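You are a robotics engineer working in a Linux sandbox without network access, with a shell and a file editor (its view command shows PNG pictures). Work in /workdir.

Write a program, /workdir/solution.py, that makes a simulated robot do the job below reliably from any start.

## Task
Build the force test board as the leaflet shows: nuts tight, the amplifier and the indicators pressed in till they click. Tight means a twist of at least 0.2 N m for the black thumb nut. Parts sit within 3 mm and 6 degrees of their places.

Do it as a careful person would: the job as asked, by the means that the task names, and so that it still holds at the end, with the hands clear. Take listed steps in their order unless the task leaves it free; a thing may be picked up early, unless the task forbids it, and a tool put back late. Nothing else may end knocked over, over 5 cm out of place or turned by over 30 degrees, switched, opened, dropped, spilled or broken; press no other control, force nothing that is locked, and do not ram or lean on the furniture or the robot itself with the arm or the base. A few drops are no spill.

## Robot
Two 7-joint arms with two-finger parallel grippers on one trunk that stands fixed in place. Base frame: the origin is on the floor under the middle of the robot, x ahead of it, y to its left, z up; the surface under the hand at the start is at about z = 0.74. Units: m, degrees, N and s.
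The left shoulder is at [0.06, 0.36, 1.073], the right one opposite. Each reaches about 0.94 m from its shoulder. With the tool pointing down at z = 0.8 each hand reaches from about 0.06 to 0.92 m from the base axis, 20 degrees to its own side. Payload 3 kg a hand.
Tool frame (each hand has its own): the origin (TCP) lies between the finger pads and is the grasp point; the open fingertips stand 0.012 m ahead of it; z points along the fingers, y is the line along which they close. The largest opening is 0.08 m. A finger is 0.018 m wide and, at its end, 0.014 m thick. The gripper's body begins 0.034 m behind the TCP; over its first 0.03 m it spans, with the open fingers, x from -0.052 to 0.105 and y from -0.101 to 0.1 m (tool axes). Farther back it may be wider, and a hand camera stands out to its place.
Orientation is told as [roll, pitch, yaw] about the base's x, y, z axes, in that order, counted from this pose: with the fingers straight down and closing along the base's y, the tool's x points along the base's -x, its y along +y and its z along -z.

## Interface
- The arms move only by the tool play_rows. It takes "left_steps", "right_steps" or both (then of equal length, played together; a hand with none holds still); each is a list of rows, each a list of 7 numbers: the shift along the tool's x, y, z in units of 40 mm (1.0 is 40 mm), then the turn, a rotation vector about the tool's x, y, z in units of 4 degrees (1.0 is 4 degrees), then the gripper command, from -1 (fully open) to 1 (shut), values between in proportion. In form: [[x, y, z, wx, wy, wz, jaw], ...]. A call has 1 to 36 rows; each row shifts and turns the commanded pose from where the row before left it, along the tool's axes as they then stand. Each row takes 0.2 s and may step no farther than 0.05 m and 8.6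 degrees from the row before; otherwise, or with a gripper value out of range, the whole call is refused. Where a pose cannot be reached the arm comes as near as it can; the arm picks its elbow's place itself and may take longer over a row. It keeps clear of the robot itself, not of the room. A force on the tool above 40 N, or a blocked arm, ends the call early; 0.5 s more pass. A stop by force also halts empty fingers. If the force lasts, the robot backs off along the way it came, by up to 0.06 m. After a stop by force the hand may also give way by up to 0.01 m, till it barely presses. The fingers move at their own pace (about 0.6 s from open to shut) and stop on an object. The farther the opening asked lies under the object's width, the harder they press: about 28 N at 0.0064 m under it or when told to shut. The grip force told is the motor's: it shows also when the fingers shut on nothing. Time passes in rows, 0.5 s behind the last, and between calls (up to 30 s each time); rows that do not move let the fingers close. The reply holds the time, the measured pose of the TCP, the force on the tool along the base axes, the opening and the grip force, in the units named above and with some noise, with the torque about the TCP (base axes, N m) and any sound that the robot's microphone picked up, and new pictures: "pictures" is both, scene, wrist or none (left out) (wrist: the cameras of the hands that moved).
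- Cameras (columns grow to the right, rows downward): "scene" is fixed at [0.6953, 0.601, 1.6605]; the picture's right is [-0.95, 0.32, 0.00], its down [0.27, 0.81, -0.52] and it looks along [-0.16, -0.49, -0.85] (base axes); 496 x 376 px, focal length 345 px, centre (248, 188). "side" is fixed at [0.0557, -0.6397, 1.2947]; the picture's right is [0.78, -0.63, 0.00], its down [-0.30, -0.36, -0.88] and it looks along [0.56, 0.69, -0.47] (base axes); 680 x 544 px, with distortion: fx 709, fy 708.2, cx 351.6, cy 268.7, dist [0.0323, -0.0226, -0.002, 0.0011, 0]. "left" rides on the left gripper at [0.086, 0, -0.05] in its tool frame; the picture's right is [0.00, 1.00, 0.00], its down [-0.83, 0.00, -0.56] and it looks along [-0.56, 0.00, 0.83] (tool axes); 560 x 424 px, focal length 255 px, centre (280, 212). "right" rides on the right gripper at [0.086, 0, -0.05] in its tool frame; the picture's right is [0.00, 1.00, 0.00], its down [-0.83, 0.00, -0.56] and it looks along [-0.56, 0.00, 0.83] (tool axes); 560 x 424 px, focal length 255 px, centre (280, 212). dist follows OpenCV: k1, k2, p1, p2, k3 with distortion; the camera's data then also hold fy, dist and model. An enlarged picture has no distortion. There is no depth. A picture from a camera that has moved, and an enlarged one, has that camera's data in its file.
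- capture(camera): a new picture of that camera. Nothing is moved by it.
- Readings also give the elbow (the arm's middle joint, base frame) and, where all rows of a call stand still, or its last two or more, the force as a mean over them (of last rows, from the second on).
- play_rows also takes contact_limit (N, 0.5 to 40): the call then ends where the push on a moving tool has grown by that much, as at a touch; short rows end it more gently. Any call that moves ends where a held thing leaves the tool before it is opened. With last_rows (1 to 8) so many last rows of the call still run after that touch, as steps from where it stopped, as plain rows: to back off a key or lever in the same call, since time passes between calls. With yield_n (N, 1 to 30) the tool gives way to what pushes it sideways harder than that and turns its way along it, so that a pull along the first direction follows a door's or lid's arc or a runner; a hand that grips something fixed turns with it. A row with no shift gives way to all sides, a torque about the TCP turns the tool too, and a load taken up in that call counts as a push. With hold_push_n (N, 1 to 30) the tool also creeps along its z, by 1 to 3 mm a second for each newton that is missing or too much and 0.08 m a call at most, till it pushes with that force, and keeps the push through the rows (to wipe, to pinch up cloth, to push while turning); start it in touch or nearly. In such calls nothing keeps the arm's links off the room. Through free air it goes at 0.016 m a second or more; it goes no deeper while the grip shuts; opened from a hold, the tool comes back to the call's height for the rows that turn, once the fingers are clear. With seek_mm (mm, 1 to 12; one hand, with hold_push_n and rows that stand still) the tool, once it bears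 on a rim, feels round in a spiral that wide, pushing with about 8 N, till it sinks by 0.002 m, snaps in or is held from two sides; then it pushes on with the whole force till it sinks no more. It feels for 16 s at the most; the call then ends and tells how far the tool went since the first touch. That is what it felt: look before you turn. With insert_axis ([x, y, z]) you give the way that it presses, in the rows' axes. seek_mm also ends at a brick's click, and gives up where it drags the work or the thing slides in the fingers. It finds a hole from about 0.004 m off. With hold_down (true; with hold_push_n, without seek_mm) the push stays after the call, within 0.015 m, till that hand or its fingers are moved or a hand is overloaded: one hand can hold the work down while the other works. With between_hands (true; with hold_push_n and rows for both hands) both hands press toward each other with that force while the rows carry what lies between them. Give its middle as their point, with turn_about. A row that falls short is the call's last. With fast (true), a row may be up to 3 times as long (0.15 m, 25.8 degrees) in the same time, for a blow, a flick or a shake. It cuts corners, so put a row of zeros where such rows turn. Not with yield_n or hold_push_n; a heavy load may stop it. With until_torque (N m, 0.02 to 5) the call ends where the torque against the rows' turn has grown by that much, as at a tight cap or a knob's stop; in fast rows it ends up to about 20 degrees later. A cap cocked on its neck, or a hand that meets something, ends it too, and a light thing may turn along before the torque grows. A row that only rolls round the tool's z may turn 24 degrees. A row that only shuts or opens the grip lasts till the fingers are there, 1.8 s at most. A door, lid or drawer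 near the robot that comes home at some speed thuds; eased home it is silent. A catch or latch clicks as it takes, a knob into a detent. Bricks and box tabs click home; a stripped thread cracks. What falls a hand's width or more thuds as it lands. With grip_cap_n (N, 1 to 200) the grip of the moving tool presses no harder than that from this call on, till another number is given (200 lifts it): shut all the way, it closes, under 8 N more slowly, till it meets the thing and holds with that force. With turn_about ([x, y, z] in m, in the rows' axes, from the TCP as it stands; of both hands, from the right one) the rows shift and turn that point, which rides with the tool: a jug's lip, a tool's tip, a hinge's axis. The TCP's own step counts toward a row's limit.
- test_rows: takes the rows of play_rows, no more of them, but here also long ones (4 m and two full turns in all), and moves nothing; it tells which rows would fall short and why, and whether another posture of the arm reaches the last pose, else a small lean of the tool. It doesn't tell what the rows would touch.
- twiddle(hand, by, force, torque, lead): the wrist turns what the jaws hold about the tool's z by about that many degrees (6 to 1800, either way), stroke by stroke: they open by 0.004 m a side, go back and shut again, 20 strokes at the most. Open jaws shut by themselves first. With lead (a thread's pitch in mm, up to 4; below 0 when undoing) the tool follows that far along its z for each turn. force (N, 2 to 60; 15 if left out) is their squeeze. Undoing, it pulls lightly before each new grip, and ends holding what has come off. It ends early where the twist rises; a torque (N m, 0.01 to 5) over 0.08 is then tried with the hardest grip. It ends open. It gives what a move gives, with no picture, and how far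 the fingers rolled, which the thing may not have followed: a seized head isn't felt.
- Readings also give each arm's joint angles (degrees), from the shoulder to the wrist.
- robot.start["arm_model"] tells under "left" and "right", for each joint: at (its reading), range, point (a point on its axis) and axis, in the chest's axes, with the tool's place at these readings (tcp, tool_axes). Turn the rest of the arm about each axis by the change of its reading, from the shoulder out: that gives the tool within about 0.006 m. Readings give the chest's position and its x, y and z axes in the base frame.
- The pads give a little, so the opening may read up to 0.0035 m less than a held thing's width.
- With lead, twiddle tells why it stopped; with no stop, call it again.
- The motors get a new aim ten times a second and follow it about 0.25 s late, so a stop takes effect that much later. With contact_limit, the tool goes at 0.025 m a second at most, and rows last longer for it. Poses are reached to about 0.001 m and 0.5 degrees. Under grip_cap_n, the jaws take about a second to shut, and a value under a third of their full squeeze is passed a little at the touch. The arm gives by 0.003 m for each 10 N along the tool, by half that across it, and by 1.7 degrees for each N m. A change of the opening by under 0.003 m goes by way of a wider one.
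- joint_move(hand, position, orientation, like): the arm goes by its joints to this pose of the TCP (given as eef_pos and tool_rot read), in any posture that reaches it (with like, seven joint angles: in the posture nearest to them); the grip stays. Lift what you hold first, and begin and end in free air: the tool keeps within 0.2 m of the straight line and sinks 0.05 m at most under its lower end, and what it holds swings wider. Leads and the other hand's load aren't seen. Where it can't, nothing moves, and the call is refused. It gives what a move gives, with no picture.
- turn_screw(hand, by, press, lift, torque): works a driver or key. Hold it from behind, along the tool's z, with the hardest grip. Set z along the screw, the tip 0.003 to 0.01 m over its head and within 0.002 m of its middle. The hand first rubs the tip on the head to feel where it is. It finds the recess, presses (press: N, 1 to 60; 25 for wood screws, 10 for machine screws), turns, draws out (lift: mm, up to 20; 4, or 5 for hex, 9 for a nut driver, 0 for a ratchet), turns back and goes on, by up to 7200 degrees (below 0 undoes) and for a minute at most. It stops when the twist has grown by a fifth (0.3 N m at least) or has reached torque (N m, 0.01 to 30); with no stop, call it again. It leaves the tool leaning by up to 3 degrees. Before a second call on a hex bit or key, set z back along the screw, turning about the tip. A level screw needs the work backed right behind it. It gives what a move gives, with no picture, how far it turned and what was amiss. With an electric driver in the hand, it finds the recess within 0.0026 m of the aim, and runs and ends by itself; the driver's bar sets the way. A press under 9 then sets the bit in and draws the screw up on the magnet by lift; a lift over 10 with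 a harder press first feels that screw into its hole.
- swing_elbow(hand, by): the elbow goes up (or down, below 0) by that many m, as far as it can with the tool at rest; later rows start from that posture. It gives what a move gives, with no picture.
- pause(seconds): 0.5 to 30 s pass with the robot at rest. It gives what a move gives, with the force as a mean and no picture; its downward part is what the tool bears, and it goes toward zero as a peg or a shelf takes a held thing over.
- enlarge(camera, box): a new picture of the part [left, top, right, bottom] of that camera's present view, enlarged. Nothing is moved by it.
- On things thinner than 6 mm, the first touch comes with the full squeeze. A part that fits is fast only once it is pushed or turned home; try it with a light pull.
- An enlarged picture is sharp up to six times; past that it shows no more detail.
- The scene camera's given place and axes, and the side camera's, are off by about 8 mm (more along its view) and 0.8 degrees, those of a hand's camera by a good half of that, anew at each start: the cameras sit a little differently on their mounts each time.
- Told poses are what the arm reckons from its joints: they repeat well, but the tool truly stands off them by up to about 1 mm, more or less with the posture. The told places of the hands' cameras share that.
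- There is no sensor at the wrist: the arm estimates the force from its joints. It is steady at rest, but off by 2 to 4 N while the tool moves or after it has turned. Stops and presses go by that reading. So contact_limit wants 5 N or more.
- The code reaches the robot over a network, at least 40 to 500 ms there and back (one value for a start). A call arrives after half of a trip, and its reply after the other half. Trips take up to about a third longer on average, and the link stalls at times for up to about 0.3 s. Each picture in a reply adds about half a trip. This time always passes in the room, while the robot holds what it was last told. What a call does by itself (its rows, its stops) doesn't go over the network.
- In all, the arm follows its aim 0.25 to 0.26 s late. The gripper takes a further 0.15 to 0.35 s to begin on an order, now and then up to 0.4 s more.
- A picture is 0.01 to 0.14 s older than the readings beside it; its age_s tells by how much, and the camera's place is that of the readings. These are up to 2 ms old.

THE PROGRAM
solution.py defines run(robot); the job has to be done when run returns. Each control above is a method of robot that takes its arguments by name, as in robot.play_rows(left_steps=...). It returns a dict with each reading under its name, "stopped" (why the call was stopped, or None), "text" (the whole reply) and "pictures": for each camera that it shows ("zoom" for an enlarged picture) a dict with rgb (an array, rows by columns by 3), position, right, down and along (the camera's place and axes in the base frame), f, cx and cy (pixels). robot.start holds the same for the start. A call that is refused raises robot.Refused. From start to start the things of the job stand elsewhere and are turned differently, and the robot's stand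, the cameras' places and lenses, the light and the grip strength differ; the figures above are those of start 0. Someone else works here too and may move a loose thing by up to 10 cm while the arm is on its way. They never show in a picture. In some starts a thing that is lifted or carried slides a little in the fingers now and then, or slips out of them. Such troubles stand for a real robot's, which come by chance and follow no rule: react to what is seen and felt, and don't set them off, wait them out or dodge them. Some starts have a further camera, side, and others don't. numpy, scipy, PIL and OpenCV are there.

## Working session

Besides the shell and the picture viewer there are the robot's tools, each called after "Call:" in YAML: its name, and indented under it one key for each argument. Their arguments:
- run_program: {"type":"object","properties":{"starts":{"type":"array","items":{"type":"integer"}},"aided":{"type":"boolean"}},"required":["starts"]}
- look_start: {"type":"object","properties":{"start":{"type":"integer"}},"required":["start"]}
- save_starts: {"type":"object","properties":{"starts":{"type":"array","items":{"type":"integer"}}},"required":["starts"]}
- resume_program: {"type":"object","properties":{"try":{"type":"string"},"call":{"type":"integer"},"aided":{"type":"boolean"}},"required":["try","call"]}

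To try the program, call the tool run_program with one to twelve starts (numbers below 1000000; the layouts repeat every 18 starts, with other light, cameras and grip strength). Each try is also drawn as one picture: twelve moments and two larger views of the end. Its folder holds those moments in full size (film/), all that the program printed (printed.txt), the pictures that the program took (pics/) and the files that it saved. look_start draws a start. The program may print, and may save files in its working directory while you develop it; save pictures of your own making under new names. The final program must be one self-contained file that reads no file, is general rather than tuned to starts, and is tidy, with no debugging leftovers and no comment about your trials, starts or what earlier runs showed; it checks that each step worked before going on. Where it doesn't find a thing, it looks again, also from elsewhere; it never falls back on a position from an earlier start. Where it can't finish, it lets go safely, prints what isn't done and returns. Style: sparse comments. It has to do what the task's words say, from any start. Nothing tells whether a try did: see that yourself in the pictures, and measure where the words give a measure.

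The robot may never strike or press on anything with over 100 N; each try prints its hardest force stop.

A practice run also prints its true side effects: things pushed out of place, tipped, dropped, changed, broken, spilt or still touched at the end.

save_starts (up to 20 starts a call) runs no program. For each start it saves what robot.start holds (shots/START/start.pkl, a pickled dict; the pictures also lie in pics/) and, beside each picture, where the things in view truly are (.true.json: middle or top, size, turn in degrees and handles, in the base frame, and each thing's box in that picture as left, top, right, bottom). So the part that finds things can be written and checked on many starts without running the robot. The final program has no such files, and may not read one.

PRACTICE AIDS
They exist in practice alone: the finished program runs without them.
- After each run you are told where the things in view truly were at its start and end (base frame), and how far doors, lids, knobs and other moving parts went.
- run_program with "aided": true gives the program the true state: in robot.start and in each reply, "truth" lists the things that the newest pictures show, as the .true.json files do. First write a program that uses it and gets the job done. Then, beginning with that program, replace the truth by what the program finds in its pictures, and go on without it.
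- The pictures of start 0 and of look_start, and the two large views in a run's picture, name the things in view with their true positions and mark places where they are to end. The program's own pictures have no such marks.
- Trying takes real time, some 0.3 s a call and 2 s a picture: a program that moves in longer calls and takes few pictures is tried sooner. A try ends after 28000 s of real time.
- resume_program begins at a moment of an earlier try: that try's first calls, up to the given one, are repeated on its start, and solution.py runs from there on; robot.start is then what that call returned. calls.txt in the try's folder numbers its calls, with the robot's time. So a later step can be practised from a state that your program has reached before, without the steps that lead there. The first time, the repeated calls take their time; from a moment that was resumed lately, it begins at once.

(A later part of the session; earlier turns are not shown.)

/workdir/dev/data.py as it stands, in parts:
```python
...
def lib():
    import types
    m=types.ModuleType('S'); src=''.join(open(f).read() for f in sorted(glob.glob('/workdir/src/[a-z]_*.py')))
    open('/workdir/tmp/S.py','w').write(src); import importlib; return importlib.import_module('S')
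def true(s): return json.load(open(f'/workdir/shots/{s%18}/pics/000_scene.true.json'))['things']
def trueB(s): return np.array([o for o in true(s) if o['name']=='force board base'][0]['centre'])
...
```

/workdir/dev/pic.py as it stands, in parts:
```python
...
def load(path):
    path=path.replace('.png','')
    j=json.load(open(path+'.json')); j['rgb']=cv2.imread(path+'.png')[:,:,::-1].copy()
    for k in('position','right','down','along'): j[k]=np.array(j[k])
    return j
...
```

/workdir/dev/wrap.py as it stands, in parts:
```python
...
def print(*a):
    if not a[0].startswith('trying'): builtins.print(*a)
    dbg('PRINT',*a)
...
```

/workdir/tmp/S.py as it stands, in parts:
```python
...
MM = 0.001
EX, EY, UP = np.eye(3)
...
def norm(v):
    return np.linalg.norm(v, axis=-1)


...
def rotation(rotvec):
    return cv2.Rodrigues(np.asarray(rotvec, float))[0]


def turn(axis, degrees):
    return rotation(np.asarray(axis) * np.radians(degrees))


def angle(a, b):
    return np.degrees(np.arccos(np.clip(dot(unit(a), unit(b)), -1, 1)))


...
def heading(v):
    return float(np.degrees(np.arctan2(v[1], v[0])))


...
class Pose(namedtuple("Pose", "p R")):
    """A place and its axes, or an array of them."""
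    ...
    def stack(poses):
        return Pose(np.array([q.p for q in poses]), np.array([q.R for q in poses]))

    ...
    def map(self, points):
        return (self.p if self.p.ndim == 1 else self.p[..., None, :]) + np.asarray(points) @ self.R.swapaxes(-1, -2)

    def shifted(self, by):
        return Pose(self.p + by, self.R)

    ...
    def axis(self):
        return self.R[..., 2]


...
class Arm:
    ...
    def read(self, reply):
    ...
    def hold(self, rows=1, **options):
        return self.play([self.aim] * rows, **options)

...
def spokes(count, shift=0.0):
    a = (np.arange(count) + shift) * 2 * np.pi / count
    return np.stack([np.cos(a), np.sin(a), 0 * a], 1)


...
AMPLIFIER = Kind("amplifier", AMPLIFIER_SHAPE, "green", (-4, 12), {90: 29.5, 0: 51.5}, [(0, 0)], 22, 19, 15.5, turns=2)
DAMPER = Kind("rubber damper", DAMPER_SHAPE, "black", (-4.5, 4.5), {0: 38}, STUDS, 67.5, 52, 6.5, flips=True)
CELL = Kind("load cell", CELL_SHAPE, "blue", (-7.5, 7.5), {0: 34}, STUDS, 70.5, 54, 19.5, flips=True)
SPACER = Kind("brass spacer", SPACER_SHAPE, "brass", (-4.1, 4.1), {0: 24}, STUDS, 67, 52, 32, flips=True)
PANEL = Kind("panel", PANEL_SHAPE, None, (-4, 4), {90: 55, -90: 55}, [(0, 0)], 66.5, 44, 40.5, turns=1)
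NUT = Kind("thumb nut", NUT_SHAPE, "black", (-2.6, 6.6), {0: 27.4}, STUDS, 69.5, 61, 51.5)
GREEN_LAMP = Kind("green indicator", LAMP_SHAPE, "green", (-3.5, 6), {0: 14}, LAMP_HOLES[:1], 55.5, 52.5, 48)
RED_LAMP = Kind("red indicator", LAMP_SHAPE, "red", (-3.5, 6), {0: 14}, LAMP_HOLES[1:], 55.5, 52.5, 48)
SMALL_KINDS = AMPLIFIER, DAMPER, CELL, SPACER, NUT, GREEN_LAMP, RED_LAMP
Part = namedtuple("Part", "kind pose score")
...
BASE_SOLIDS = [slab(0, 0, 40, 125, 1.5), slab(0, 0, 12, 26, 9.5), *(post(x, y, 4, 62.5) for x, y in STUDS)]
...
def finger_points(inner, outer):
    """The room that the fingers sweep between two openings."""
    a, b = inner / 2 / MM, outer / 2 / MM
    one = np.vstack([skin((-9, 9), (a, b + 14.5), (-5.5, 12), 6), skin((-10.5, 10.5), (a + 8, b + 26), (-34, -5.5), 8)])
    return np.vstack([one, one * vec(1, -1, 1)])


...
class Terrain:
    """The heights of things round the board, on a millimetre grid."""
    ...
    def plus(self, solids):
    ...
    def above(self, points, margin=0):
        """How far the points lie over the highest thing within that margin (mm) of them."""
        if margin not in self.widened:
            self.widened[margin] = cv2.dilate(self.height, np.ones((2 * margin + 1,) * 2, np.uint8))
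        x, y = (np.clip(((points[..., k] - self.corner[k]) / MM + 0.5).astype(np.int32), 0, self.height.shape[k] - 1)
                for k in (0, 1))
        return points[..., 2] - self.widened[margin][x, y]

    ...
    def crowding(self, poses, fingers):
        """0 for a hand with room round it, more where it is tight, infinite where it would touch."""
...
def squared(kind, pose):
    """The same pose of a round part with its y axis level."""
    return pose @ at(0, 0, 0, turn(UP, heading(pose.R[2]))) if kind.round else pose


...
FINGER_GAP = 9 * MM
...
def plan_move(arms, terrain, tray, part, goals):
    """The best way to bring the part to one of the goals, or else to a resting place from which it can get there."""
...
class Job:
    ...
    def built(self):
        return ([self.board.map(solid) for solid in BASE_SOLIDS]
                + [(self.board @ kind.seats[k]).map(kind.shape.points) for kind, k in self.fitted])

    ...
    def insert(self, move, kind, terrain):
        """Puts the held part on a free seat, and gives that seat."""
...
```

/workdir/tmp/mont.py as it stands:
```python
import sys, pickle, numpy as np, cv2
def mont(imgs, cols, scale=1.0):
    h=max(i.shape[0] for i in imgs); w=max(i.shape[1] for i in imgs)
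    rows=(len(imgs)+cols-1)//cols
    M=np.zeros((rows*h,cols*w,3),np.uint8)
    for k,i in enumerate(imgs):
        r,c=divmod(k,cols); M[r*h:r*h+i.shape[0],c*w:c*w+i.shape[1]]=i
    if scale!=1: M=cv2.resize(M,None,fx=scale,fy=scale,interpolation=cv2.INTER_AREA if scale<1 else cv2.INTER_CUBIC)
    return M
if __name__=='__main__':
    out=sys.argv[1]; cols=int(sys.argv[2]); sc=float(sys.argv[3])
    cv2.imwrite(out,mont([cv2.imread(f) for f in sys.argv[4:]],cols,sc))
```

View /workdir/tmp/m.png

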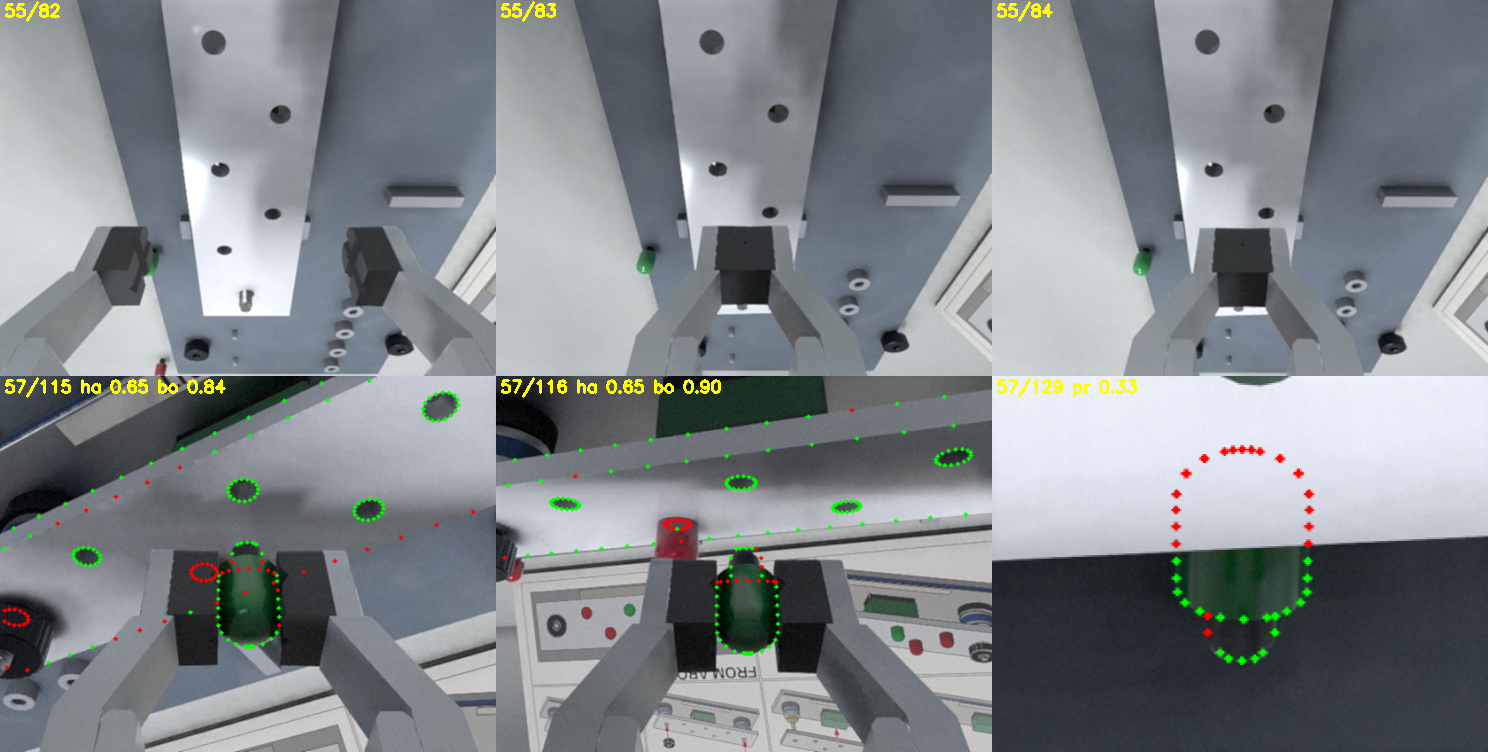

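```bash
cd /workdir
python3 - <<'E'
import re,glob,numpy as np
for f in sorted(glob.glob('/workdir/runs/013_*/log.txt')):
    L=open(f).read().split('\n'); kind=''; out=[]
    for i,l in enumerate(L):
        m=re.search(r'INSPECT (\w+ ?\w*)',l)
        if m: kind=m.group(1).split()[-1][:4]
        m=re.search(r'plan \w+ w(\d+) pitch(-?\d+)',l)
        if m: pl='p'+m.group(2)
        m=re.search(r'hand pic\[(\d+)\] s(\S+) .*other s(\S+) moved \[(.*)\] (\S+)deg',l)
        if m:
            d=np.array(m.group(4).split(),float)
            if np.abs(d).max()>1.8 or float(m.group(5))>6: out.append('%s %s #%s s%s/%s (%.0f,%.0f) %sd'%(kind,pl,m.group(1),m.group(2),m.group(3),d[0],d[2],m.group(5)))
    print(f[-10:-8],' | '.join(out)); print('    ',L[-2])
E
grep -E "plan|lined|>|let go|gauge|press|DONE" runs/013_start60/log.txt | sed -n '/DONE thumb nut 1/,$p' | cut -c1-170 | head -48
```

```text
55 spac p0 #67 s0.67/0.80 (-3,2) 1.8d
     1828.0 END cpu 504.1 MB 281
56 ampl p-30 #28 s0.68/0.77 (-2,2) 3.2d
      495.7 END cpu 120.5 MB 370
57 spac p0 #66 s0.73/0.82 (-2,2) 1.0d | pane p-10 #81 s0.88/0.89 (-1,2) 0.6d | indi p0 #108 s0.66/0.74 (-4,3) 6.6d | indi p0 #115 s0.55/0.65 (-7,4) 23.0d | indi p135 #217 s0.58/0.67 (2,-2) 1.7d
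     2494.9 END cpu 513.2 MB 363
58 
      574.8 END cpu 164.6 MB 270
59 spac p0 #64 s0.77/0.84 (-2,2) 1.1d | nut p0 #82 s0.63/0.73 (-2,2) 1.1d
      636.1 END cpu 98.47 MB 420
60 nut p0 #70 s0.19/0.75 (0,4) 0.1d
     2510.2 END cpu 267.3 MB 314
61 
      514.9 END cpu 245.5 MB 351
62 indi p37 #108 s0.73/0.84 (1,-3) 35.9d | indi p30 #183 s0.59/0.75 (-3,1) 10.0d
     1671.7 END cpu 211 MB 278
1878.4 DONE thumb nut 1 
1883.0 INSPECT red indicator ([210.6 -14.5 -12.7] t140 h176 y176) s0.70 -> red indicator ([208.0 -15.1 -9.8] t149 h169 y169) s0.71 [115, 116] 
1921.6 INSPECT green indicator ([188.8 -262.7 -9.2] t0 h-166 y36) s0.87 -> amplifier ([189.9 -262.3 -7.7] t0 h-115 y-180) s0.00 green indicator ([188.8 -262.6 -9.2] t0 h1
1921.6  plan right w14 pitch-20 at [4.4 -0.0 8.7] tilt20 yaw-1 to ([-13.1 -0.4 52.6] t0 h-146 y-0) strain 0.4 crowd 0.0
1938.1  lined [627.8 104.3 818.3] tilt20 yaw-15 lift 3.5 i 0
1943.8  let go [627.9 104.2 821.8] w13.0 click False
1948.7  gauge green indicator 0 pic[124] s0.73 d[-0.3 0.1 2.4] 0.1deg h 2.4
1948.7  press
1953.0    > r [626.4 104.4 832.5] F [2.0, 0.5, 0.7] Tz0.130 w0.0 heard: snap | stopped in row 8 (right hand): TOUCH
1955.9  gauge green indicator 0 pic[125] s0.81 d[0.0 -0.2 -0.1] 0.0deg h -0.1
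1955.9 DONE green indicator 0 
1961.6 INSPECT red indicator ([157.9 -334.5 -3.7] t42 h148 y-32) s0.86 -> red indicator ([155.2 -333.2 0.8] t0 h169 y-36) s0.90 [126, 127] 
1961.6  plan right w14 pitch0 at [-0.0 -0.0 7.2] tilt0 yaw-6 to ([-13.0 53.0 52.3] t0 h-174 y-0) strain 0.2 crowd 0.0
1979.3  lined [650.0 77.3 816.4] tilt0 yaw-15 lift 2.5 i 2
1985.2  let go [650.7 77.6 818.6] w13.0 click False
1989.9  gauge red indicator 2 pic[131] s0.69 d[0.1 0.1 1.3] 0.0deg h 1.3
1989.9  press
1994.3    > r [651.3 77.7 832.5] F [-2.5, 1.1, 2.7] Tz0.050 w0.0 heard: snap
1997.2  gauge red indicator 2 pic[132] s0.71 d[-0.0 -0.1 -0.1] 0.0deg h -0.1
1997.2 DONE red indicator 2 
2002.5 INSPECT red indicator ([96.0 -361.7 0.8] t0 h-164 y22) s0.84 -> red indicator ([96.1 -361.9 0.8] t0 h-172 y5) s0.92 [133, 134] 
2002.5  plan right w14 pitch0 at [-4.0 -0.0 7.2] tilt0 yaw50 to ([-12.7 52.7 52.6] t0 h179 y-0) strain 0.0 crowd 1.2
2018.3  lined [626.7 45.7 815.3] tilt1 yaw90 lift 4.5 i 2
2024.0  let go [626.9 45.9 819.4] w12.9 click False
2028.5  gauge red indicator 3 pic[137] s0.69 d[0.5 0.3 2.9] 0.1deg h 2.9
2028.5  press
2032.8    > r [627.0 48.2 832.6] F [-1.7, 0.3, 1.6] Tz0.000 w0.0 heard: snap | stopped in row 8 (right hand): TOUCH
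2035.7  gauge red indicator 3 pic[138] s0.67 d[0.3 0.4 1.3] 0.0deg h 1.3
2035.7 DONE red indicator 3 
2041.9 INSPECT red indicator ([10.6 -422.8 -9.2] t0 h176 y-42) s0.83 -> red indicator ([9.9 -422.9 -9.2] t0 h62 y-129) s0.79 [139, 140] 
2041.9  plan right w14 pitch41 at [-6.8 -0.0 9.9] tilt41 yaw51 to ([-12.8 50.5 52.5] t0 h150 y-0) strain 0.0 crowd 0.0
2059.2  lined [649.9 130.6 820.6] tilt42 yaw180 lift 2.5 i 1
2065.1  let go [649.7 130.8 824.1] w12.7 click False
2070.6  gauge red indicator 1 pic[143] s0.67 d[-0.3 0.0 0.9] 0.1deg h 0.9
2070.6  press
2075.0    > r [651.7 131.1 832.3] F [-0.1, 0.3, 1.9] Tz0.140 w0.0 heard: snap | stopped in row 9 (right hand): TOUCH
2077.9  gauge red indicator 1 pic[144] s0.68 d[-0.2 0.0 -0.2] 0.1deg h -0.2
2077.9 DONE red indicator 1 
2086.2 INSPECT red indicator ([0.6 -435.6 -21.5] t0 h172 y-26) s0.60 -> red indicator ([7.5 -435.7 -22.3] t90 h-24 y-11) s-0.00 [145, 146] the red indicator isn't where i
2124.1 INSPECT red indicator ([206.4 -15.4 -15.4] t18 h13 y-167) s0.38 -> red indicator ([205.2 -14.2 -13.0] t26 h-15 y165) s0.53 [150, 151, 152] 
2124.1  plan left w14 pitch-41 at [-3.2 -0.0 12.9] tilt17 yaw-2 to ([-62.0 -200.0 -3.3] t90 h-150 y-150) strain 1.0 crowd 3.3
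2162.0 INSPECT red indicator ([12.1 -36.2 62.1] t90 h-66 y-48) s0.64 -> red indicator ([4.8 -31.7 63.4] t54 h-152 y28) s0.31 [157, 158] the red indicator isn't where it w
2169.5 INSPECT red indicator ([207.7 -18.7 -14.4] t61 h126 y-54) s0.44 -> red indicator ([208.2 -14.3 -9.8] t137 h180 y180) s0.66 [159, 160, 161] 
2199.9 INSPECT red indicator ([210.1 -12.1 -13.8] t71 h-153 y27) s0.46 -> red indicator ([207.5 -14.7 -9.3] t147 h163 y163) s0.72 [165, 166, 167] 
2228.0 INSPECT red indicator ([210.2 -14.3 -13.3] t90 h-170 y-148) s0.42 -> red indicator ([207.7 -14.8 -10.2] t137 h171 y171) s0.69 [171, 172, 173] 
2258.3 INSPECT red indicator ([210.5 -14.8 -15.3] t60 h168 y-12) s0.45 -> red indicator ([209.5 -14.5 -11.2] t134 h166 y166) s0.56 [177, 178, 179] 
2288.8 INSPECT red indicator ([209.1 -17.8 -13.3] t90 h130 y-52) s0.46 -> red indicator ([207.3 -14.6 -8.9] t146 h166 y166) s0.74 [183, 184, 185] 
2319.2 INSPECT red indicator ([209.9 -12.5 -14.5] t70 h-153 y27) s0.47 -> red indicator ([208.2 -14.3 -10.2] t140 h166 y166) s0.67 [189, 190, 191] 
```

```bash
cd /workdir && cat > dev/t_plan.py <<'E'
import sys,time,types; sys.path.insert(0,'/workdir/dev')
from data import *
S=lib(); np.set_printoptions(precision=1,suppress=True,linewidth=200)
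from S import *
def world(s):
    f=[f for f in sorted(glob.glob('/workdir/runs/*/W.pkl')) if int(f.split('start')[1].split('/')[0])%18==s][-1]
    W=pickle.load(open(f,'rb')); tray=Pose(*W['tray']); room=Terrain(W['room'][0],np.float32(W['room'][1])/1e4).plus([tray.map(x) for x in BASE_SOLIDS])
    rb=types.SimpleNamespace(start=pickle.load(open(f'/workdir/shots/{s}/start.pkl','rb'))); arms=[Arm(rb,'left'),Arm(rb,'right')]
    B=trueB(s); B[2]=.7605; parts=[]
    for o in true(s):
        K=[k for k in (*SMALL_KINDS,PANEL) if k.name in o['name']]
        if not K: continue
        K=K[0]; c=np.array(o['centre'])-B+tray.p; t=o['tilt']
        Rs=[rotation(w*np.radians(t))@turn(UP,o['yaw']+90) for w in spokes(72)]
        if K is AMPLIFIER and t==90: Rs=[turn(UP,o['yaw']+90)@turn(EY,90)]
        L=[Pose(*p) for n,p,sc in W['loose'] if n==K.name and norm(p[0]-c)<.008]
        def bad(R):
            e=abs(room.above(Pose(c,R).map(K.shape.points)).min())/MM
            if L: a=angle(R[:,2],L[0].axis); e+=0.05*(min(a,180-a) if K.flips else a)
            return e
        parts.append(Part(K,squared(K,Pose(c,min(Rs,key=bad))),1))
    return arms,tray,room,parts,Pose(*W['leaflet'])
def desc(m,T):
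    tool=m.source@m.hold
    return '%s w%.0f p%.0f tilt%.0f c%.1f'%(m.arm.side[0],m.width*1e3,np.degrees(np.arctan2(m.hold.R[2,0],-m.hold.R[2,2])),angle(tool.axis,-UP),T.crowding(Pose.stack([tool]),finger_points(m.width,m.width+FINGER_GAP))[0])
if __name__=='__main__':
  for s in map(int,sys.argv[1:]):
    arms,tray,room,parts,leaf=world(s); built=[]
    for K in (AMPLIFIER,DAMPER,CELL,SPACER,PANEL,NUT,GREEN_LAMP,RED_LAMP):
        seats=[tray@q for q in K.seats]
        for p in sorted([p for p in parts if p.kind is K],key=lambda p:p.pose.axis[2]):
            parts=[q for q in parts if q is not p]; t=time.time(); out=[]; first=p; d=p.pose.p-tray.p
            if angle(p.pose.axis,UP)>15 or d[1]<-.395 or d[0]>.2 or K is AMPLIFIER:
                T=room.plus([q.pose.map(q.kind.shape.points) for q in parts]+built); goals=[q.shifted(UP*K.entry) for q in seats]
                for leg in range(4):
                    try: m=plan_move(arms,T,tray,p,goals)
                    except Trouble as e: out.append('FAIL'); break
                    out.append(desc(m,T))
                    if m.targets is goals: break
                    p=Part(K,squared(K,m.targets[0]),1); out.append('-> %s t%.0f'%(np.int32((p.pose.p-tray.p)*1e3)[:2],angle(p.pose.axis,UP)))
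                if len(out)>1 or 'FAIL' in out or angle(first.pose.axis,UP)>40 or angle((m.source@m.hold).axis,-UP)>28 or float(out[0].split('c')[-1])>2.5:
                    print(s,K.name.split()[-1][:4],np.int32(d*1e3),'t%.0f h%.0f'%(angle(first.pose.axis,UP),heading(first.pose.axis)),'%.0fs'%(time.time()-t),*out,sep=' | ',flush=True)
            built.append(seats.pop().map(K.shape.points))
E
(python3 dev/t_plan.py 1 2 3 4 > tmp/p1.txt &  python3 dev/t_plan.py 5 6 7 8 0 > tmp/p2.txt; wait); cat tmp/p1.txt tmp/p2.txt; grep -h "^ *[0-9.]* tray" runs/013*/log.txt | cut -c1-100; grep stock runs/013_start61/log.txt | head -2
```

```text
1 | ampl | [  51 -422   -8] | t0 h0 | 0s | r w30 p30 tilt30 c1.2
1 | indi | [ -54 -445  -13] | t90 h90 | 11s | r w14 p-45 tilt45 c2.6 | -> [-160 -119] t90 | r w14 p-41 tilt49 c2.0
1 | indi | [186  55 -13] | t90 h-175 | 10s | l w14 p75 tilt15 c2.4 | -> [ -62 -199] t90 | l w14 p-41 tilt49 c0.9
2 | nut | [ -73 -397   -8] | t52 h-90 | 1s | r w27 p-49 tilt3 c0.7
2 | indi | [  34 -448  -13] | t90 h105 | 9s | FAIL
2 | indi | [-141 -214  -13] | t90 h-5 | 10s | r w14 p-75 tilt15 c0.1 | -> [-61 180] t90 | r w14 p-41 tilt49 c0.9
4 | ampl | [  -1 -425   -8] | t0 h0 | 0s | r w52 p41 tilt41 c0.3
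4 | indi | [-190   26  -13] | t90 h-0 | 12s | r w14 p90 tilt0 c0.0 | -> [ -61 -200] t90 | l w14 p-41 tilt49 c0.9
4 | indi | [-141 -376  -13] | t90 h-5 | 13s | l w14 p-105 tilt15 c1.0 | -> [ -61 -200] t90 | l w14 p-41 tilt49 c0.9
5 | nut | [ 210 -383  -13] | t180 h170 | 13s | r w27 p150 tilt30 c1.6 | -> [-159 -210] t90 | l w27 p-53 tilt37 c0.0
5 | indi | [   4 -439   -9] | t0 h0 | 2s | l w14 p-30 tilt30 c2.0
6 | indi | [206 -15  -9] | t146 h140 | 9s | FAIL
7 | spac | [-95 204  -8] | t90 h180 | 1s | l w24 p-53 tilt37 c0.7
7 | indi | [ 190 -148  -13] | t90 h-130 | 9s | FAIL
7 | indi | [  45 -434   -9] | t0 h0 | 1s | r w14 p37 tilt37 c1.2
8 | indi | [  43 -437   -9] | t0 h0 | 1s | r w14 p37 tilt37 c1.2
8 | indi | [  98 -441  -13] | t90 h120 | 10s | FAIL
0 | indi | [ 227 -208  -13] | t90 h-175 | 12s | r w14 p-75 tilt15 c3.1 | -> [ -61 -200] t90 | l w14 p-41 tilt49 c0.9
  70.7 tray ([640.4 105.7 760.6] t0 h168 y-0) leaflet ([207.4 -32.2 -20.0] t0 h18 y-1) cpu 22.5
  73.5 tray ([640.4 -144.5 761.0] t0 h173 y-0) leaflet ([231.4 24.6 -20.0] t0 h-11 y1) cpu 17.46
  84.2 tray ([640.5 55.3 761.2] t0 h-132 y0) leaflet ([220.8 -56.9 -20.2] t0 h20 y1) cpu 23.69
  81.4 tray ([640.2 54.7 760.8] t0 h122 y0) leaflet ([227.8 12.8 -20.5] t0 h19 y-1) cpu 21.21
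  87.9 tray ([641.0 205.6 761.0] t0 h-169 y0) leaflet ([221.3 50.8 -19.7] t0 h-42 y1) cpu 25.61
  78.9 tray ([639.9 105.5 760.4] t0 h-130 y0) leaflet ([211.2 -11.1 -20.2] t0 h-32 y2) cpu 22.02
  74.4 tray ([590.6 155.4 760.4] t0 h146 y0) leaflet ([214.2 69.3 -20.3] t0 h-14 y1) cpu 23.19
  73.3 tray ([590.4 105.7 760.3] t0 h-179 y0) leaflet ([225.2 6.9 -21.0] t0 h-13 y-1) cpu 25.3
  74.4 stock [7, 8, 9, 10, 11, 12, 19, 20, 21, 22, 23, 24] panp 124,0 t0 1.00; indr 134,-404 t0 0.85; indr 37,-224 t0 0.83; damr -96,267 t23 0.82; indr 195,-293 t0 0.82; damr -26,368 t0 0.79; nutt -72,-277 t0 0.79; indg 190,-146 t90 0.78; cell 46,249 t0 0.77; nutt 24,-382 t0 0.75; indr 45,-434 t14 0.73; cell 130,386 t0 0.71; ampa 167,-219 t16 0.61; spab 249,348 t0 0.60; spab -96,201 t90 0.57; damr 6,4 t76 0.53; cell -32,40 t86 0.42
 171.9 stock [32, 33, 34] panp 124,0 t0 1.00; nutt -72,-277 t0 0.91; indr 36,-224 t0 0.86; indr 134,-404 t0 0.85; nutt 23,-382 t0 0.83; damr -96,267 t23 0.82; indr 195,-293 t0 0.82; ampa 168,-219 t17 0.81; damr -26,368 t0 0.79; indg 190,-146 t90 0.78; cell 46,249 t0 0.77; indr 45,-434 t14 0.73; cell 130,386 t0 0.71; spab 249,348 t0 0.60; damr 43,89 t72 0.59; spab -96,201 t90 0.57; damr 6,4 t76 0.53; cell -32,40 t86 0.42; ampa 27,-512 t51 0.41; nutt 49,-506 t145 0.35; nutt 109,-117 t50 0.32; nutt 163,-97 t68 0.31; damr 41,-44 t48 0.30; nutt 168,-238 t73 0.29; damr 3,-129 t90 0.27; nutt -2,-207 t66 0.27; nutt 44,-112 t110 0.25; damr 237,-137 t56 0.25
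```

```bash
cd /workdir; wc -l src/*.py dev/*.py; cat mk.sh; cat src/a_core.py
```

```text
   329 src/a_core.py
   108 src/b_shapes.py
   168 src/c_fit.py
   147 src/d_world.py
   163 src/e_see.py
   157 src/f_plan.py
   481 src/g_job.py
    34 dev/data.py
    24 dev/ex1.py
    32 dev/ex2.py
    53 dev/ex3.py
    37 dev/ex4.py
    77 dev/ex5.py
    63 dev/ex6.py
    45 dev/exlib.py
     8 dev/log.py
     1 dev/only2.py
    18 dev/pic.py
    30 dev/show.py
     3 dev/sub.py
    18 dev/t_cal.py
    25 dev/t_col.py
    42 dev/t_dim.py
    29 dev/t_fing.py
    27 dev/t_leaf.py
    23 dev/t_nap.py
    18 dev/t_ortho.py
    26 dev/t_part.py
    43 dev/t_plan.py
    22 dev/t_sur.py
    90 dev/wrap.py
  2341 total
#!/bin/bash
# usage: mk.sh [extra dev file]  -> solution.py with the debug wrapper
cd /workdir; cat src/[a-z]_*.py dev/wrap.py "$@" > solution.py; python3 -m py_compile solution.py && python3 -m pyflakes solution.py 2>/dev/null | head
"""Builds the force test board: finds the parts with the hand cameras and fits them in the leaflet's order."""
import itertools
from collections import namedtuple
from contextlib import suppress
from functools import cached_property, lru_cache

import cv2
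import numpy as np
from scipy import ndimage, sparse
from scipy.optimize import least_squares
from scipy.spatial.transform import Rotation

MM = 0.001
EX, EY, UP = np.eye(3)
TOOL_DOWN = np.diag([-1.0, 1.0, -1.0])
FINGERTIP = 12 * MM
PICTURE_SIZE = np.array([560.0, 424.0])


class Trouble(Exception):
    """A step did not work out."""


# ---------------------------------------------------------------- geometry

def vec(*values):
    return np.array(values, float)


def norm(v):
    return np.linalg.norm(v, axis=-1)


def dot(a, b):
    return (a * b).sum(-1)


def unit(v):
    return v / np.maximum(norm(v), 1e-12)[..., None]


def square_to(v, axis):
    """The direction nearest to v that is square to the axis."""
    return unit(v - dot(v, axis)[..., None] * axis)


def rotation(rotvec):
    return cv2.Rodrigues(np.asarray(rotvec, float))[0]


def turn(axis, degrees):
    return rotation(np.asarray(axis) * np.radians(degrees))


def angle(a, b):
    return np.degrees(np.arccos(np.clip(dot(unit(a), unit(b)), -1, 1)))


def angle_apart(a, b):
    return np.degrees(np.arccos(np.clip(((a * b).sum((-2, -1)) - 1) / 2, -1, 1)))


def swing(a, b):
    """The shortest rotation vector that takes direction a to direction b."""
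    axis = np.cross(a, b)
    if norm(axis) < 1e-9:
        axis = np.cross(a, EX if abs(a[0]) < 0.9 else EY)
    return unit(axis) * np.radians(angle(a, b))


def heading(v):
    return float(np.degrees(np.arctan2(v[1], v[0])))


def wrap(degrees, about=0.0):
    return (degrees - about + 180) % 360 - 180 + about


class Pose(namedtuple("Pose", "p R")):
    """A place and its axes, or an array of them."""

    @staticmethod
    def stack(poses):
        return Pose(np.array([q.p for q in poses]), np.array([q.R for q in poses]))

    def take(self, index):
        return Pose(self.p[index], self.R[index])

    def __matmul__(self, other):
        return Pose(self.p + (self.R @ other.p[..., None])[..., 0], self.R @ other.R)

    def inverse(self):
        return Pose(-(self.p[..., None, :] @ self.R)[..., 0, :], self.R.swapaxes(-1, -2))

    def map(self, points):
        return (self.p if self.p.ndim == 1 else self.p[..., None, :]) + np.asarray(points) @ self.R.swapaxes(-1, -2)

    def shifted(self, by):
        return Pose(self.p + by, self.R)

    def at_height(self, z):
        return Pose(vec(self.p[0], self.p[1], z), self.R)

    @property
    def axis(self):
        return self.R[..., 2]


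def at(x, y, z, R=np.eye(3)):
    return Pose(vec(x, y, z) * MM, R)


def tool_axes(yaw=0.0, pitch=0.0):
    return turn(UP, yaw) @ turn(EY, pitch) @ TOOL_DOWN


def lean_and_yaw(R):
    lean = swing(-UP, R[:, 2])
    return lean, heading(-(rotation(-lean) @ R)[:, 0])


# ---------------------------------------------------------------- pictures

CAMERA = Pose(vec(0.086, 0, -0.05), turn(EY, -34.19) @ turn(UP, 90))


def seat(mount):
    return CAMERA @ Pose(mount[:3], rotation(mount[3:]))


class View:
    """A hand camera's picture, taken with the tool at tcp; mount corrects the camera's seat on the hand."""

    def __init__(self, picture, tcp, mount):
        shrink = 0.5 if picture["f"] > 800 else 1.0
        self.rgb = cv2.resize(np.uint8(picture["rgb"]), None, fx=shrink, fy=shrink, interpolation=cv2.INTER_AREA)
        self.f = float(picture["f"]) * shrink
        self.centre = vec(picture["cx"], picture["cy"]) * shrink - 0.5
        u, _, vt = np.linalg.svd(np.array([picture[k] for k in ("right", "down", "along")], float).T)
        self.tool = Pose(np.array(tcp, float), u @ vt @ CAMERA.R.T)
        self.hidden = np.zeros(self.rgb.shape[:2], bool)
        self.remount(mount)

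    def remount(self, mount):
        self.eye = self.tool @ seat(mount)

    @cached_property
    def edges(self):
        return Edges(self.rgb)

    def project(self, points):
        local = (np.asarray(points) - self.eye.p) @ self.eye.R
        return self.centre + self.f * local[..., :2] / np.maximum(local[..., 2:], 1e-3)

    def rays(self, pixels):
        flat = (np.asarray(pixels, float) - self.centre) / self.f
        return unit(np.concatenate([flat, np.ones_like(flat[..., :1])], -1) @ self.eye.R.T)

    def on_level(self, pixels, z):
        rays = self.rays(pixels)
        return self.eye.p + rays * (z - self.eye.p[2]) / np.minimum(rays[..., 2:], -1e-3)

    def scale(self, point):
        """Pixels to the metre at that point."""
        return self.f / max(float((point - self.eye.p) @ self.eye.axis), 1e-3)

    def inside(self, pixels, margin=0.0):
        size = np.array(self.rgb.shape[1::-1]) - 1
        return np.all((pixels >= margin) & (pixels <= size - margin), axis=-1)


def sample(image, pixels):
    pixels = np.asarray(pixels, np.float32)
    shape = pixels.shape[:-1]
    grid = pixels.reshape(-1, shape[-1], 2)
    values = cv2.remap(image, grid[..., 0], grid[..., 1], cv2.INTER_LINEAR, borderMode=cv2.BORDER_REPLICATE)
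    return values.reshape(shape + image.shape[2:])


# ---------------------------------------------------------------- arms

Posture = namedtuple("Posture", "stretch wrist roll bend spin")


class Arm:
    UPPER, FORE, FORE_SKEW, WRIST_OFFSET, HAND = 0.3266, 0.3928, np.radians(12.1), 0.088, 0.207

    def __init__(self, robot, side):
        self.robot, self.side = robot, side
        self.sign = 1 if side == "left" else -1
        chest = Pose(np.array(robot.start["chest position"], float), np.array(robot.start["chest axes"], float).T)
        self.shoulder = chest.map(robot.start["arm_model"][side]["point"][0])
        self.mount = np.zeros(6)
        self.focal = robot.start["pictures"][side]["f"]
        self.jaw, self.parked, self.clicked, self.balks = -1.0, False, False, []
        self.read(robot.start)
        self.aim = self.pose
        self.rest = Pose(self.shoulder + vec(0.3, self.sign * 0.14, 0.03), TOOL_DOWN)

    def read(self, reply):
        self.reply = reply
        turned = Rotation.from_euler("xyz", reply[self.side + "_tool_rot"], degrees=True).as_matrix()
        self.pose = Pose(np.array(reply[self.side + "_eef_pos"], float), turned @ TOOL_DOWN)
        self.force = np.array(reply[self.side + "_ft_force"], float)
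        self.torque = np.array(reply[self.side + "_ft_torque"], float)
        self.width = float(reply[self.side + "_width"])
        self.clicked |= "heard: snap" in reply.get("text", "")

    @property
    def holding(self):
        return self.jaw == 1 and self.width > 4 * MM

    def azimuth(self, point):
        return heading(point - self.shoulder)

    def posture(self, pose):
        """Where the wrist and the elbow go for that tool pose, with the elbow up."""
        z = pose.axis
        fore = unit((pose.p - self.shoulder) * vec(1, 1, 0)) - 0.3 * UP
        for _ in range(4):
            out = square_to(fore, z)
            wrist = pose.p - self.HAND * z - self.WRIST_OFFSET * out
            length, along = norm(wrist - self.shoulder), unit(wrist - self.shoulder)
            above = square_to(UP, along)
            d = np.minimum(length, self.UPPER + self.FORE)[..., None]
            dip = np.arccos(np.clip((d * d + self.FORE ** 2 - self.UPPER ** 2) / (2 * d * self.FORE), -1, 1))
            fore = along * np.cos(dip + self.FORE_SKEW) - above * np.sin(dip + self.FORE_SKEW)
        spin = np.degrees(np.arctan2(dot(out, pose.R[..., 1]), -dot(out, pose.R[..., 0])))
        return Posture(length / (self.UPPER + self.FORE), wrist, angle(np.cross(fore, z), np.cross(above, along)),
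                       angle(fore, z), wrap(-self.sign * spin, -45))

    def strain(self, pose):
        """0 for a pose at ease, more toward the joints' limits and where the arm has failed, infinite past the limits."""
        q = self.posture(pose)
        near = np.stack([(q.stretch - 0.88) / 0.1, (0.45 - q.stretch) / 0.09, (q.roll - 60) / 40, (35 - q.bend) / 21,
                         (q.bend - 130) / 20, (np.abs(q.spin + 45) - 115) / 35])
        failures = sum((norm(pose.p - balk.p) < 0.06) & (angle_apart(pose.R, balk.R) < 22) for balk in self.balks)
        return np.where(near.max(0) < 1, (np.maximum(near, 0) ** 2).sum(0) + 2.0 * failures, np.inf)

    def travel_time(self, pose):
        spin = np.abs(self.posture(pose).spin - self.posture(self.aim).spin)
        return np.maximum(norm(pose.p - self.aim.p) / 0.24, np.maximum(spin, angle_apart(pose.R, self.aim.R)) / 40)

    def between(self, a, b, step=0.048, turn_step=8.3):
        """Poses from a to b, turning the way that the last joint allows."""
        (lean_a, yaw_a), (lean_b, yaw_b) = lean_and_yaw(a.R), lean_and_yaw(b.R)
        expected = (self.azimuth(b.p) - self.azimuth(a.p)
                    + self.sign * (self.posture(b).spin - self.posture(a).spin))
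        twist = wrap(yaw_b - yaw_a, expected)
        sweep = np.hypot(twist, np.degrees(norm(lean_b - lean_a)))
        count = int(max(1, np.ceil(norm(b.p - a.p) / step), np.ceil(sweep / turn_step)))
        while True:
            poses = [Pose(a.p + t * (b.p - a.p), rotation(lean_a + t * (lean_b - lean_a)) @ tool_axes(yaw_a + t * twist))
                     for t in np.linspace(0, 1, count + 1)]
            if all(angle_apart(u.R, v.R) < 8.5 for u, v in zip(poses, poses[1:])):
                return poses[1:]
            count += 1

    def rows(self, poses):
        rows, last = [], self.aim
        for pose in poses:
            change = last.inverse() @ pose
            spin = Rotation.from_matrix(change.R).as_rotvec(degrees=True)
            rows.append([float(v) for v in (*change.p / 0.04, *spin / 4, self.jaw)])
            last = pose
        return rows

    def play(self, poses, **options):
        """Plays poses as rows; False if the arm was stopped on the way."""
        for first in range(0, len(poses), 36):
            chunk = poses[first:first + 36]
            self.read(self.robot.play_rows(**{self.side + "_steps": self.rows(chunk)}, **options))
            self.arrived(chunk[-1])
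            if self.reply["stopped"]:
                return False
        return True

    def arrived(self, goal):
        """Keeps track of the commanded pose, which the arm follows only to within its dead band."""
        slip = self.pose.p - goal.p
        twist = Rotation.from_matrix(self.pose.R @ goal.R.T).as_rotvec()
        if self.reply["stopped"] or norm(slip) > 2 * MM or norm(twist) > np.radians(1.2):
            self.aim = self.pose
        else:
            self.aim = Pose(goal.p + 0.2 * slip, rotation(0.2 * twist) @ goal.R)

    def move(self, *goals, step=0.048, **options):
        poses, last = [], self.aim
        for goal in goals:
            if norm(goal.p - last.p) > 1e-5 or angle_apart(goal.R, last.R) > 0.01:
                poses += self.between(last, goal, step) + [goal]
            last = goal
        return self.play(poses + [last], **options)

    def hold(self, rows=1, **options):
        return self.play([self.aim] * rows, **options)

    def set_opening(self, width):
        self.jaw = float(np.clip(1 - width / 0.04, -1, 1))

    def grip(self, width):
        self.set_opening(width)
        self.hold()

    def push(self, force, rows=4, **options):
        down = [float(v) for v in -self.aim.R[2]]
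        self.hold(rows, hold_push_n=force, insert_axis=down, **options)
        self.aim = self.pose

    def twiddle(self, **options):
        self.read(self.robot.twiddle(hand=self.side, **options))
        self.aim = self.pose
        self.set_opening(self.width)

    def look(self):
        return View(self.robot.capture(camera=self.side)["pictures"][self.side], self.pose.p, self.mount)

    def zoom(self, points, margin):
        """An enlarged picture that holds these points with that margin (m) round them."""
        eye = self.pose @ seat(self.mount)
        local = eye.inverse().map(np.reshape(points, (-1, 3)))
        depth = np.maximum(local[:, 2:], 0.02)
        pixels = PICTURE_SIZE / 2 + self.focal * local[:, :2] / depth
        pad = self.focal * margin * np.hypot(1, local[:, :2] / depth) / depth
        low, high = (pixels - pad).min(0), (pixels + pad).max(0)
        size = PICTURE_SIZE * np.clip(((high - low) / PICTURE_SIZE).max(), 1 / 6, 1)
        corner = np.clip((low + high - size) / 2, 0, PICTURE_SIZE - size)
        box = [float(v) for v in (*corner, *(corner + size))]
        return View(self.robot.enlarge(camera=self.side, box=box)["pictures"]["zoom"], self.pose.p, self.mount)
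```

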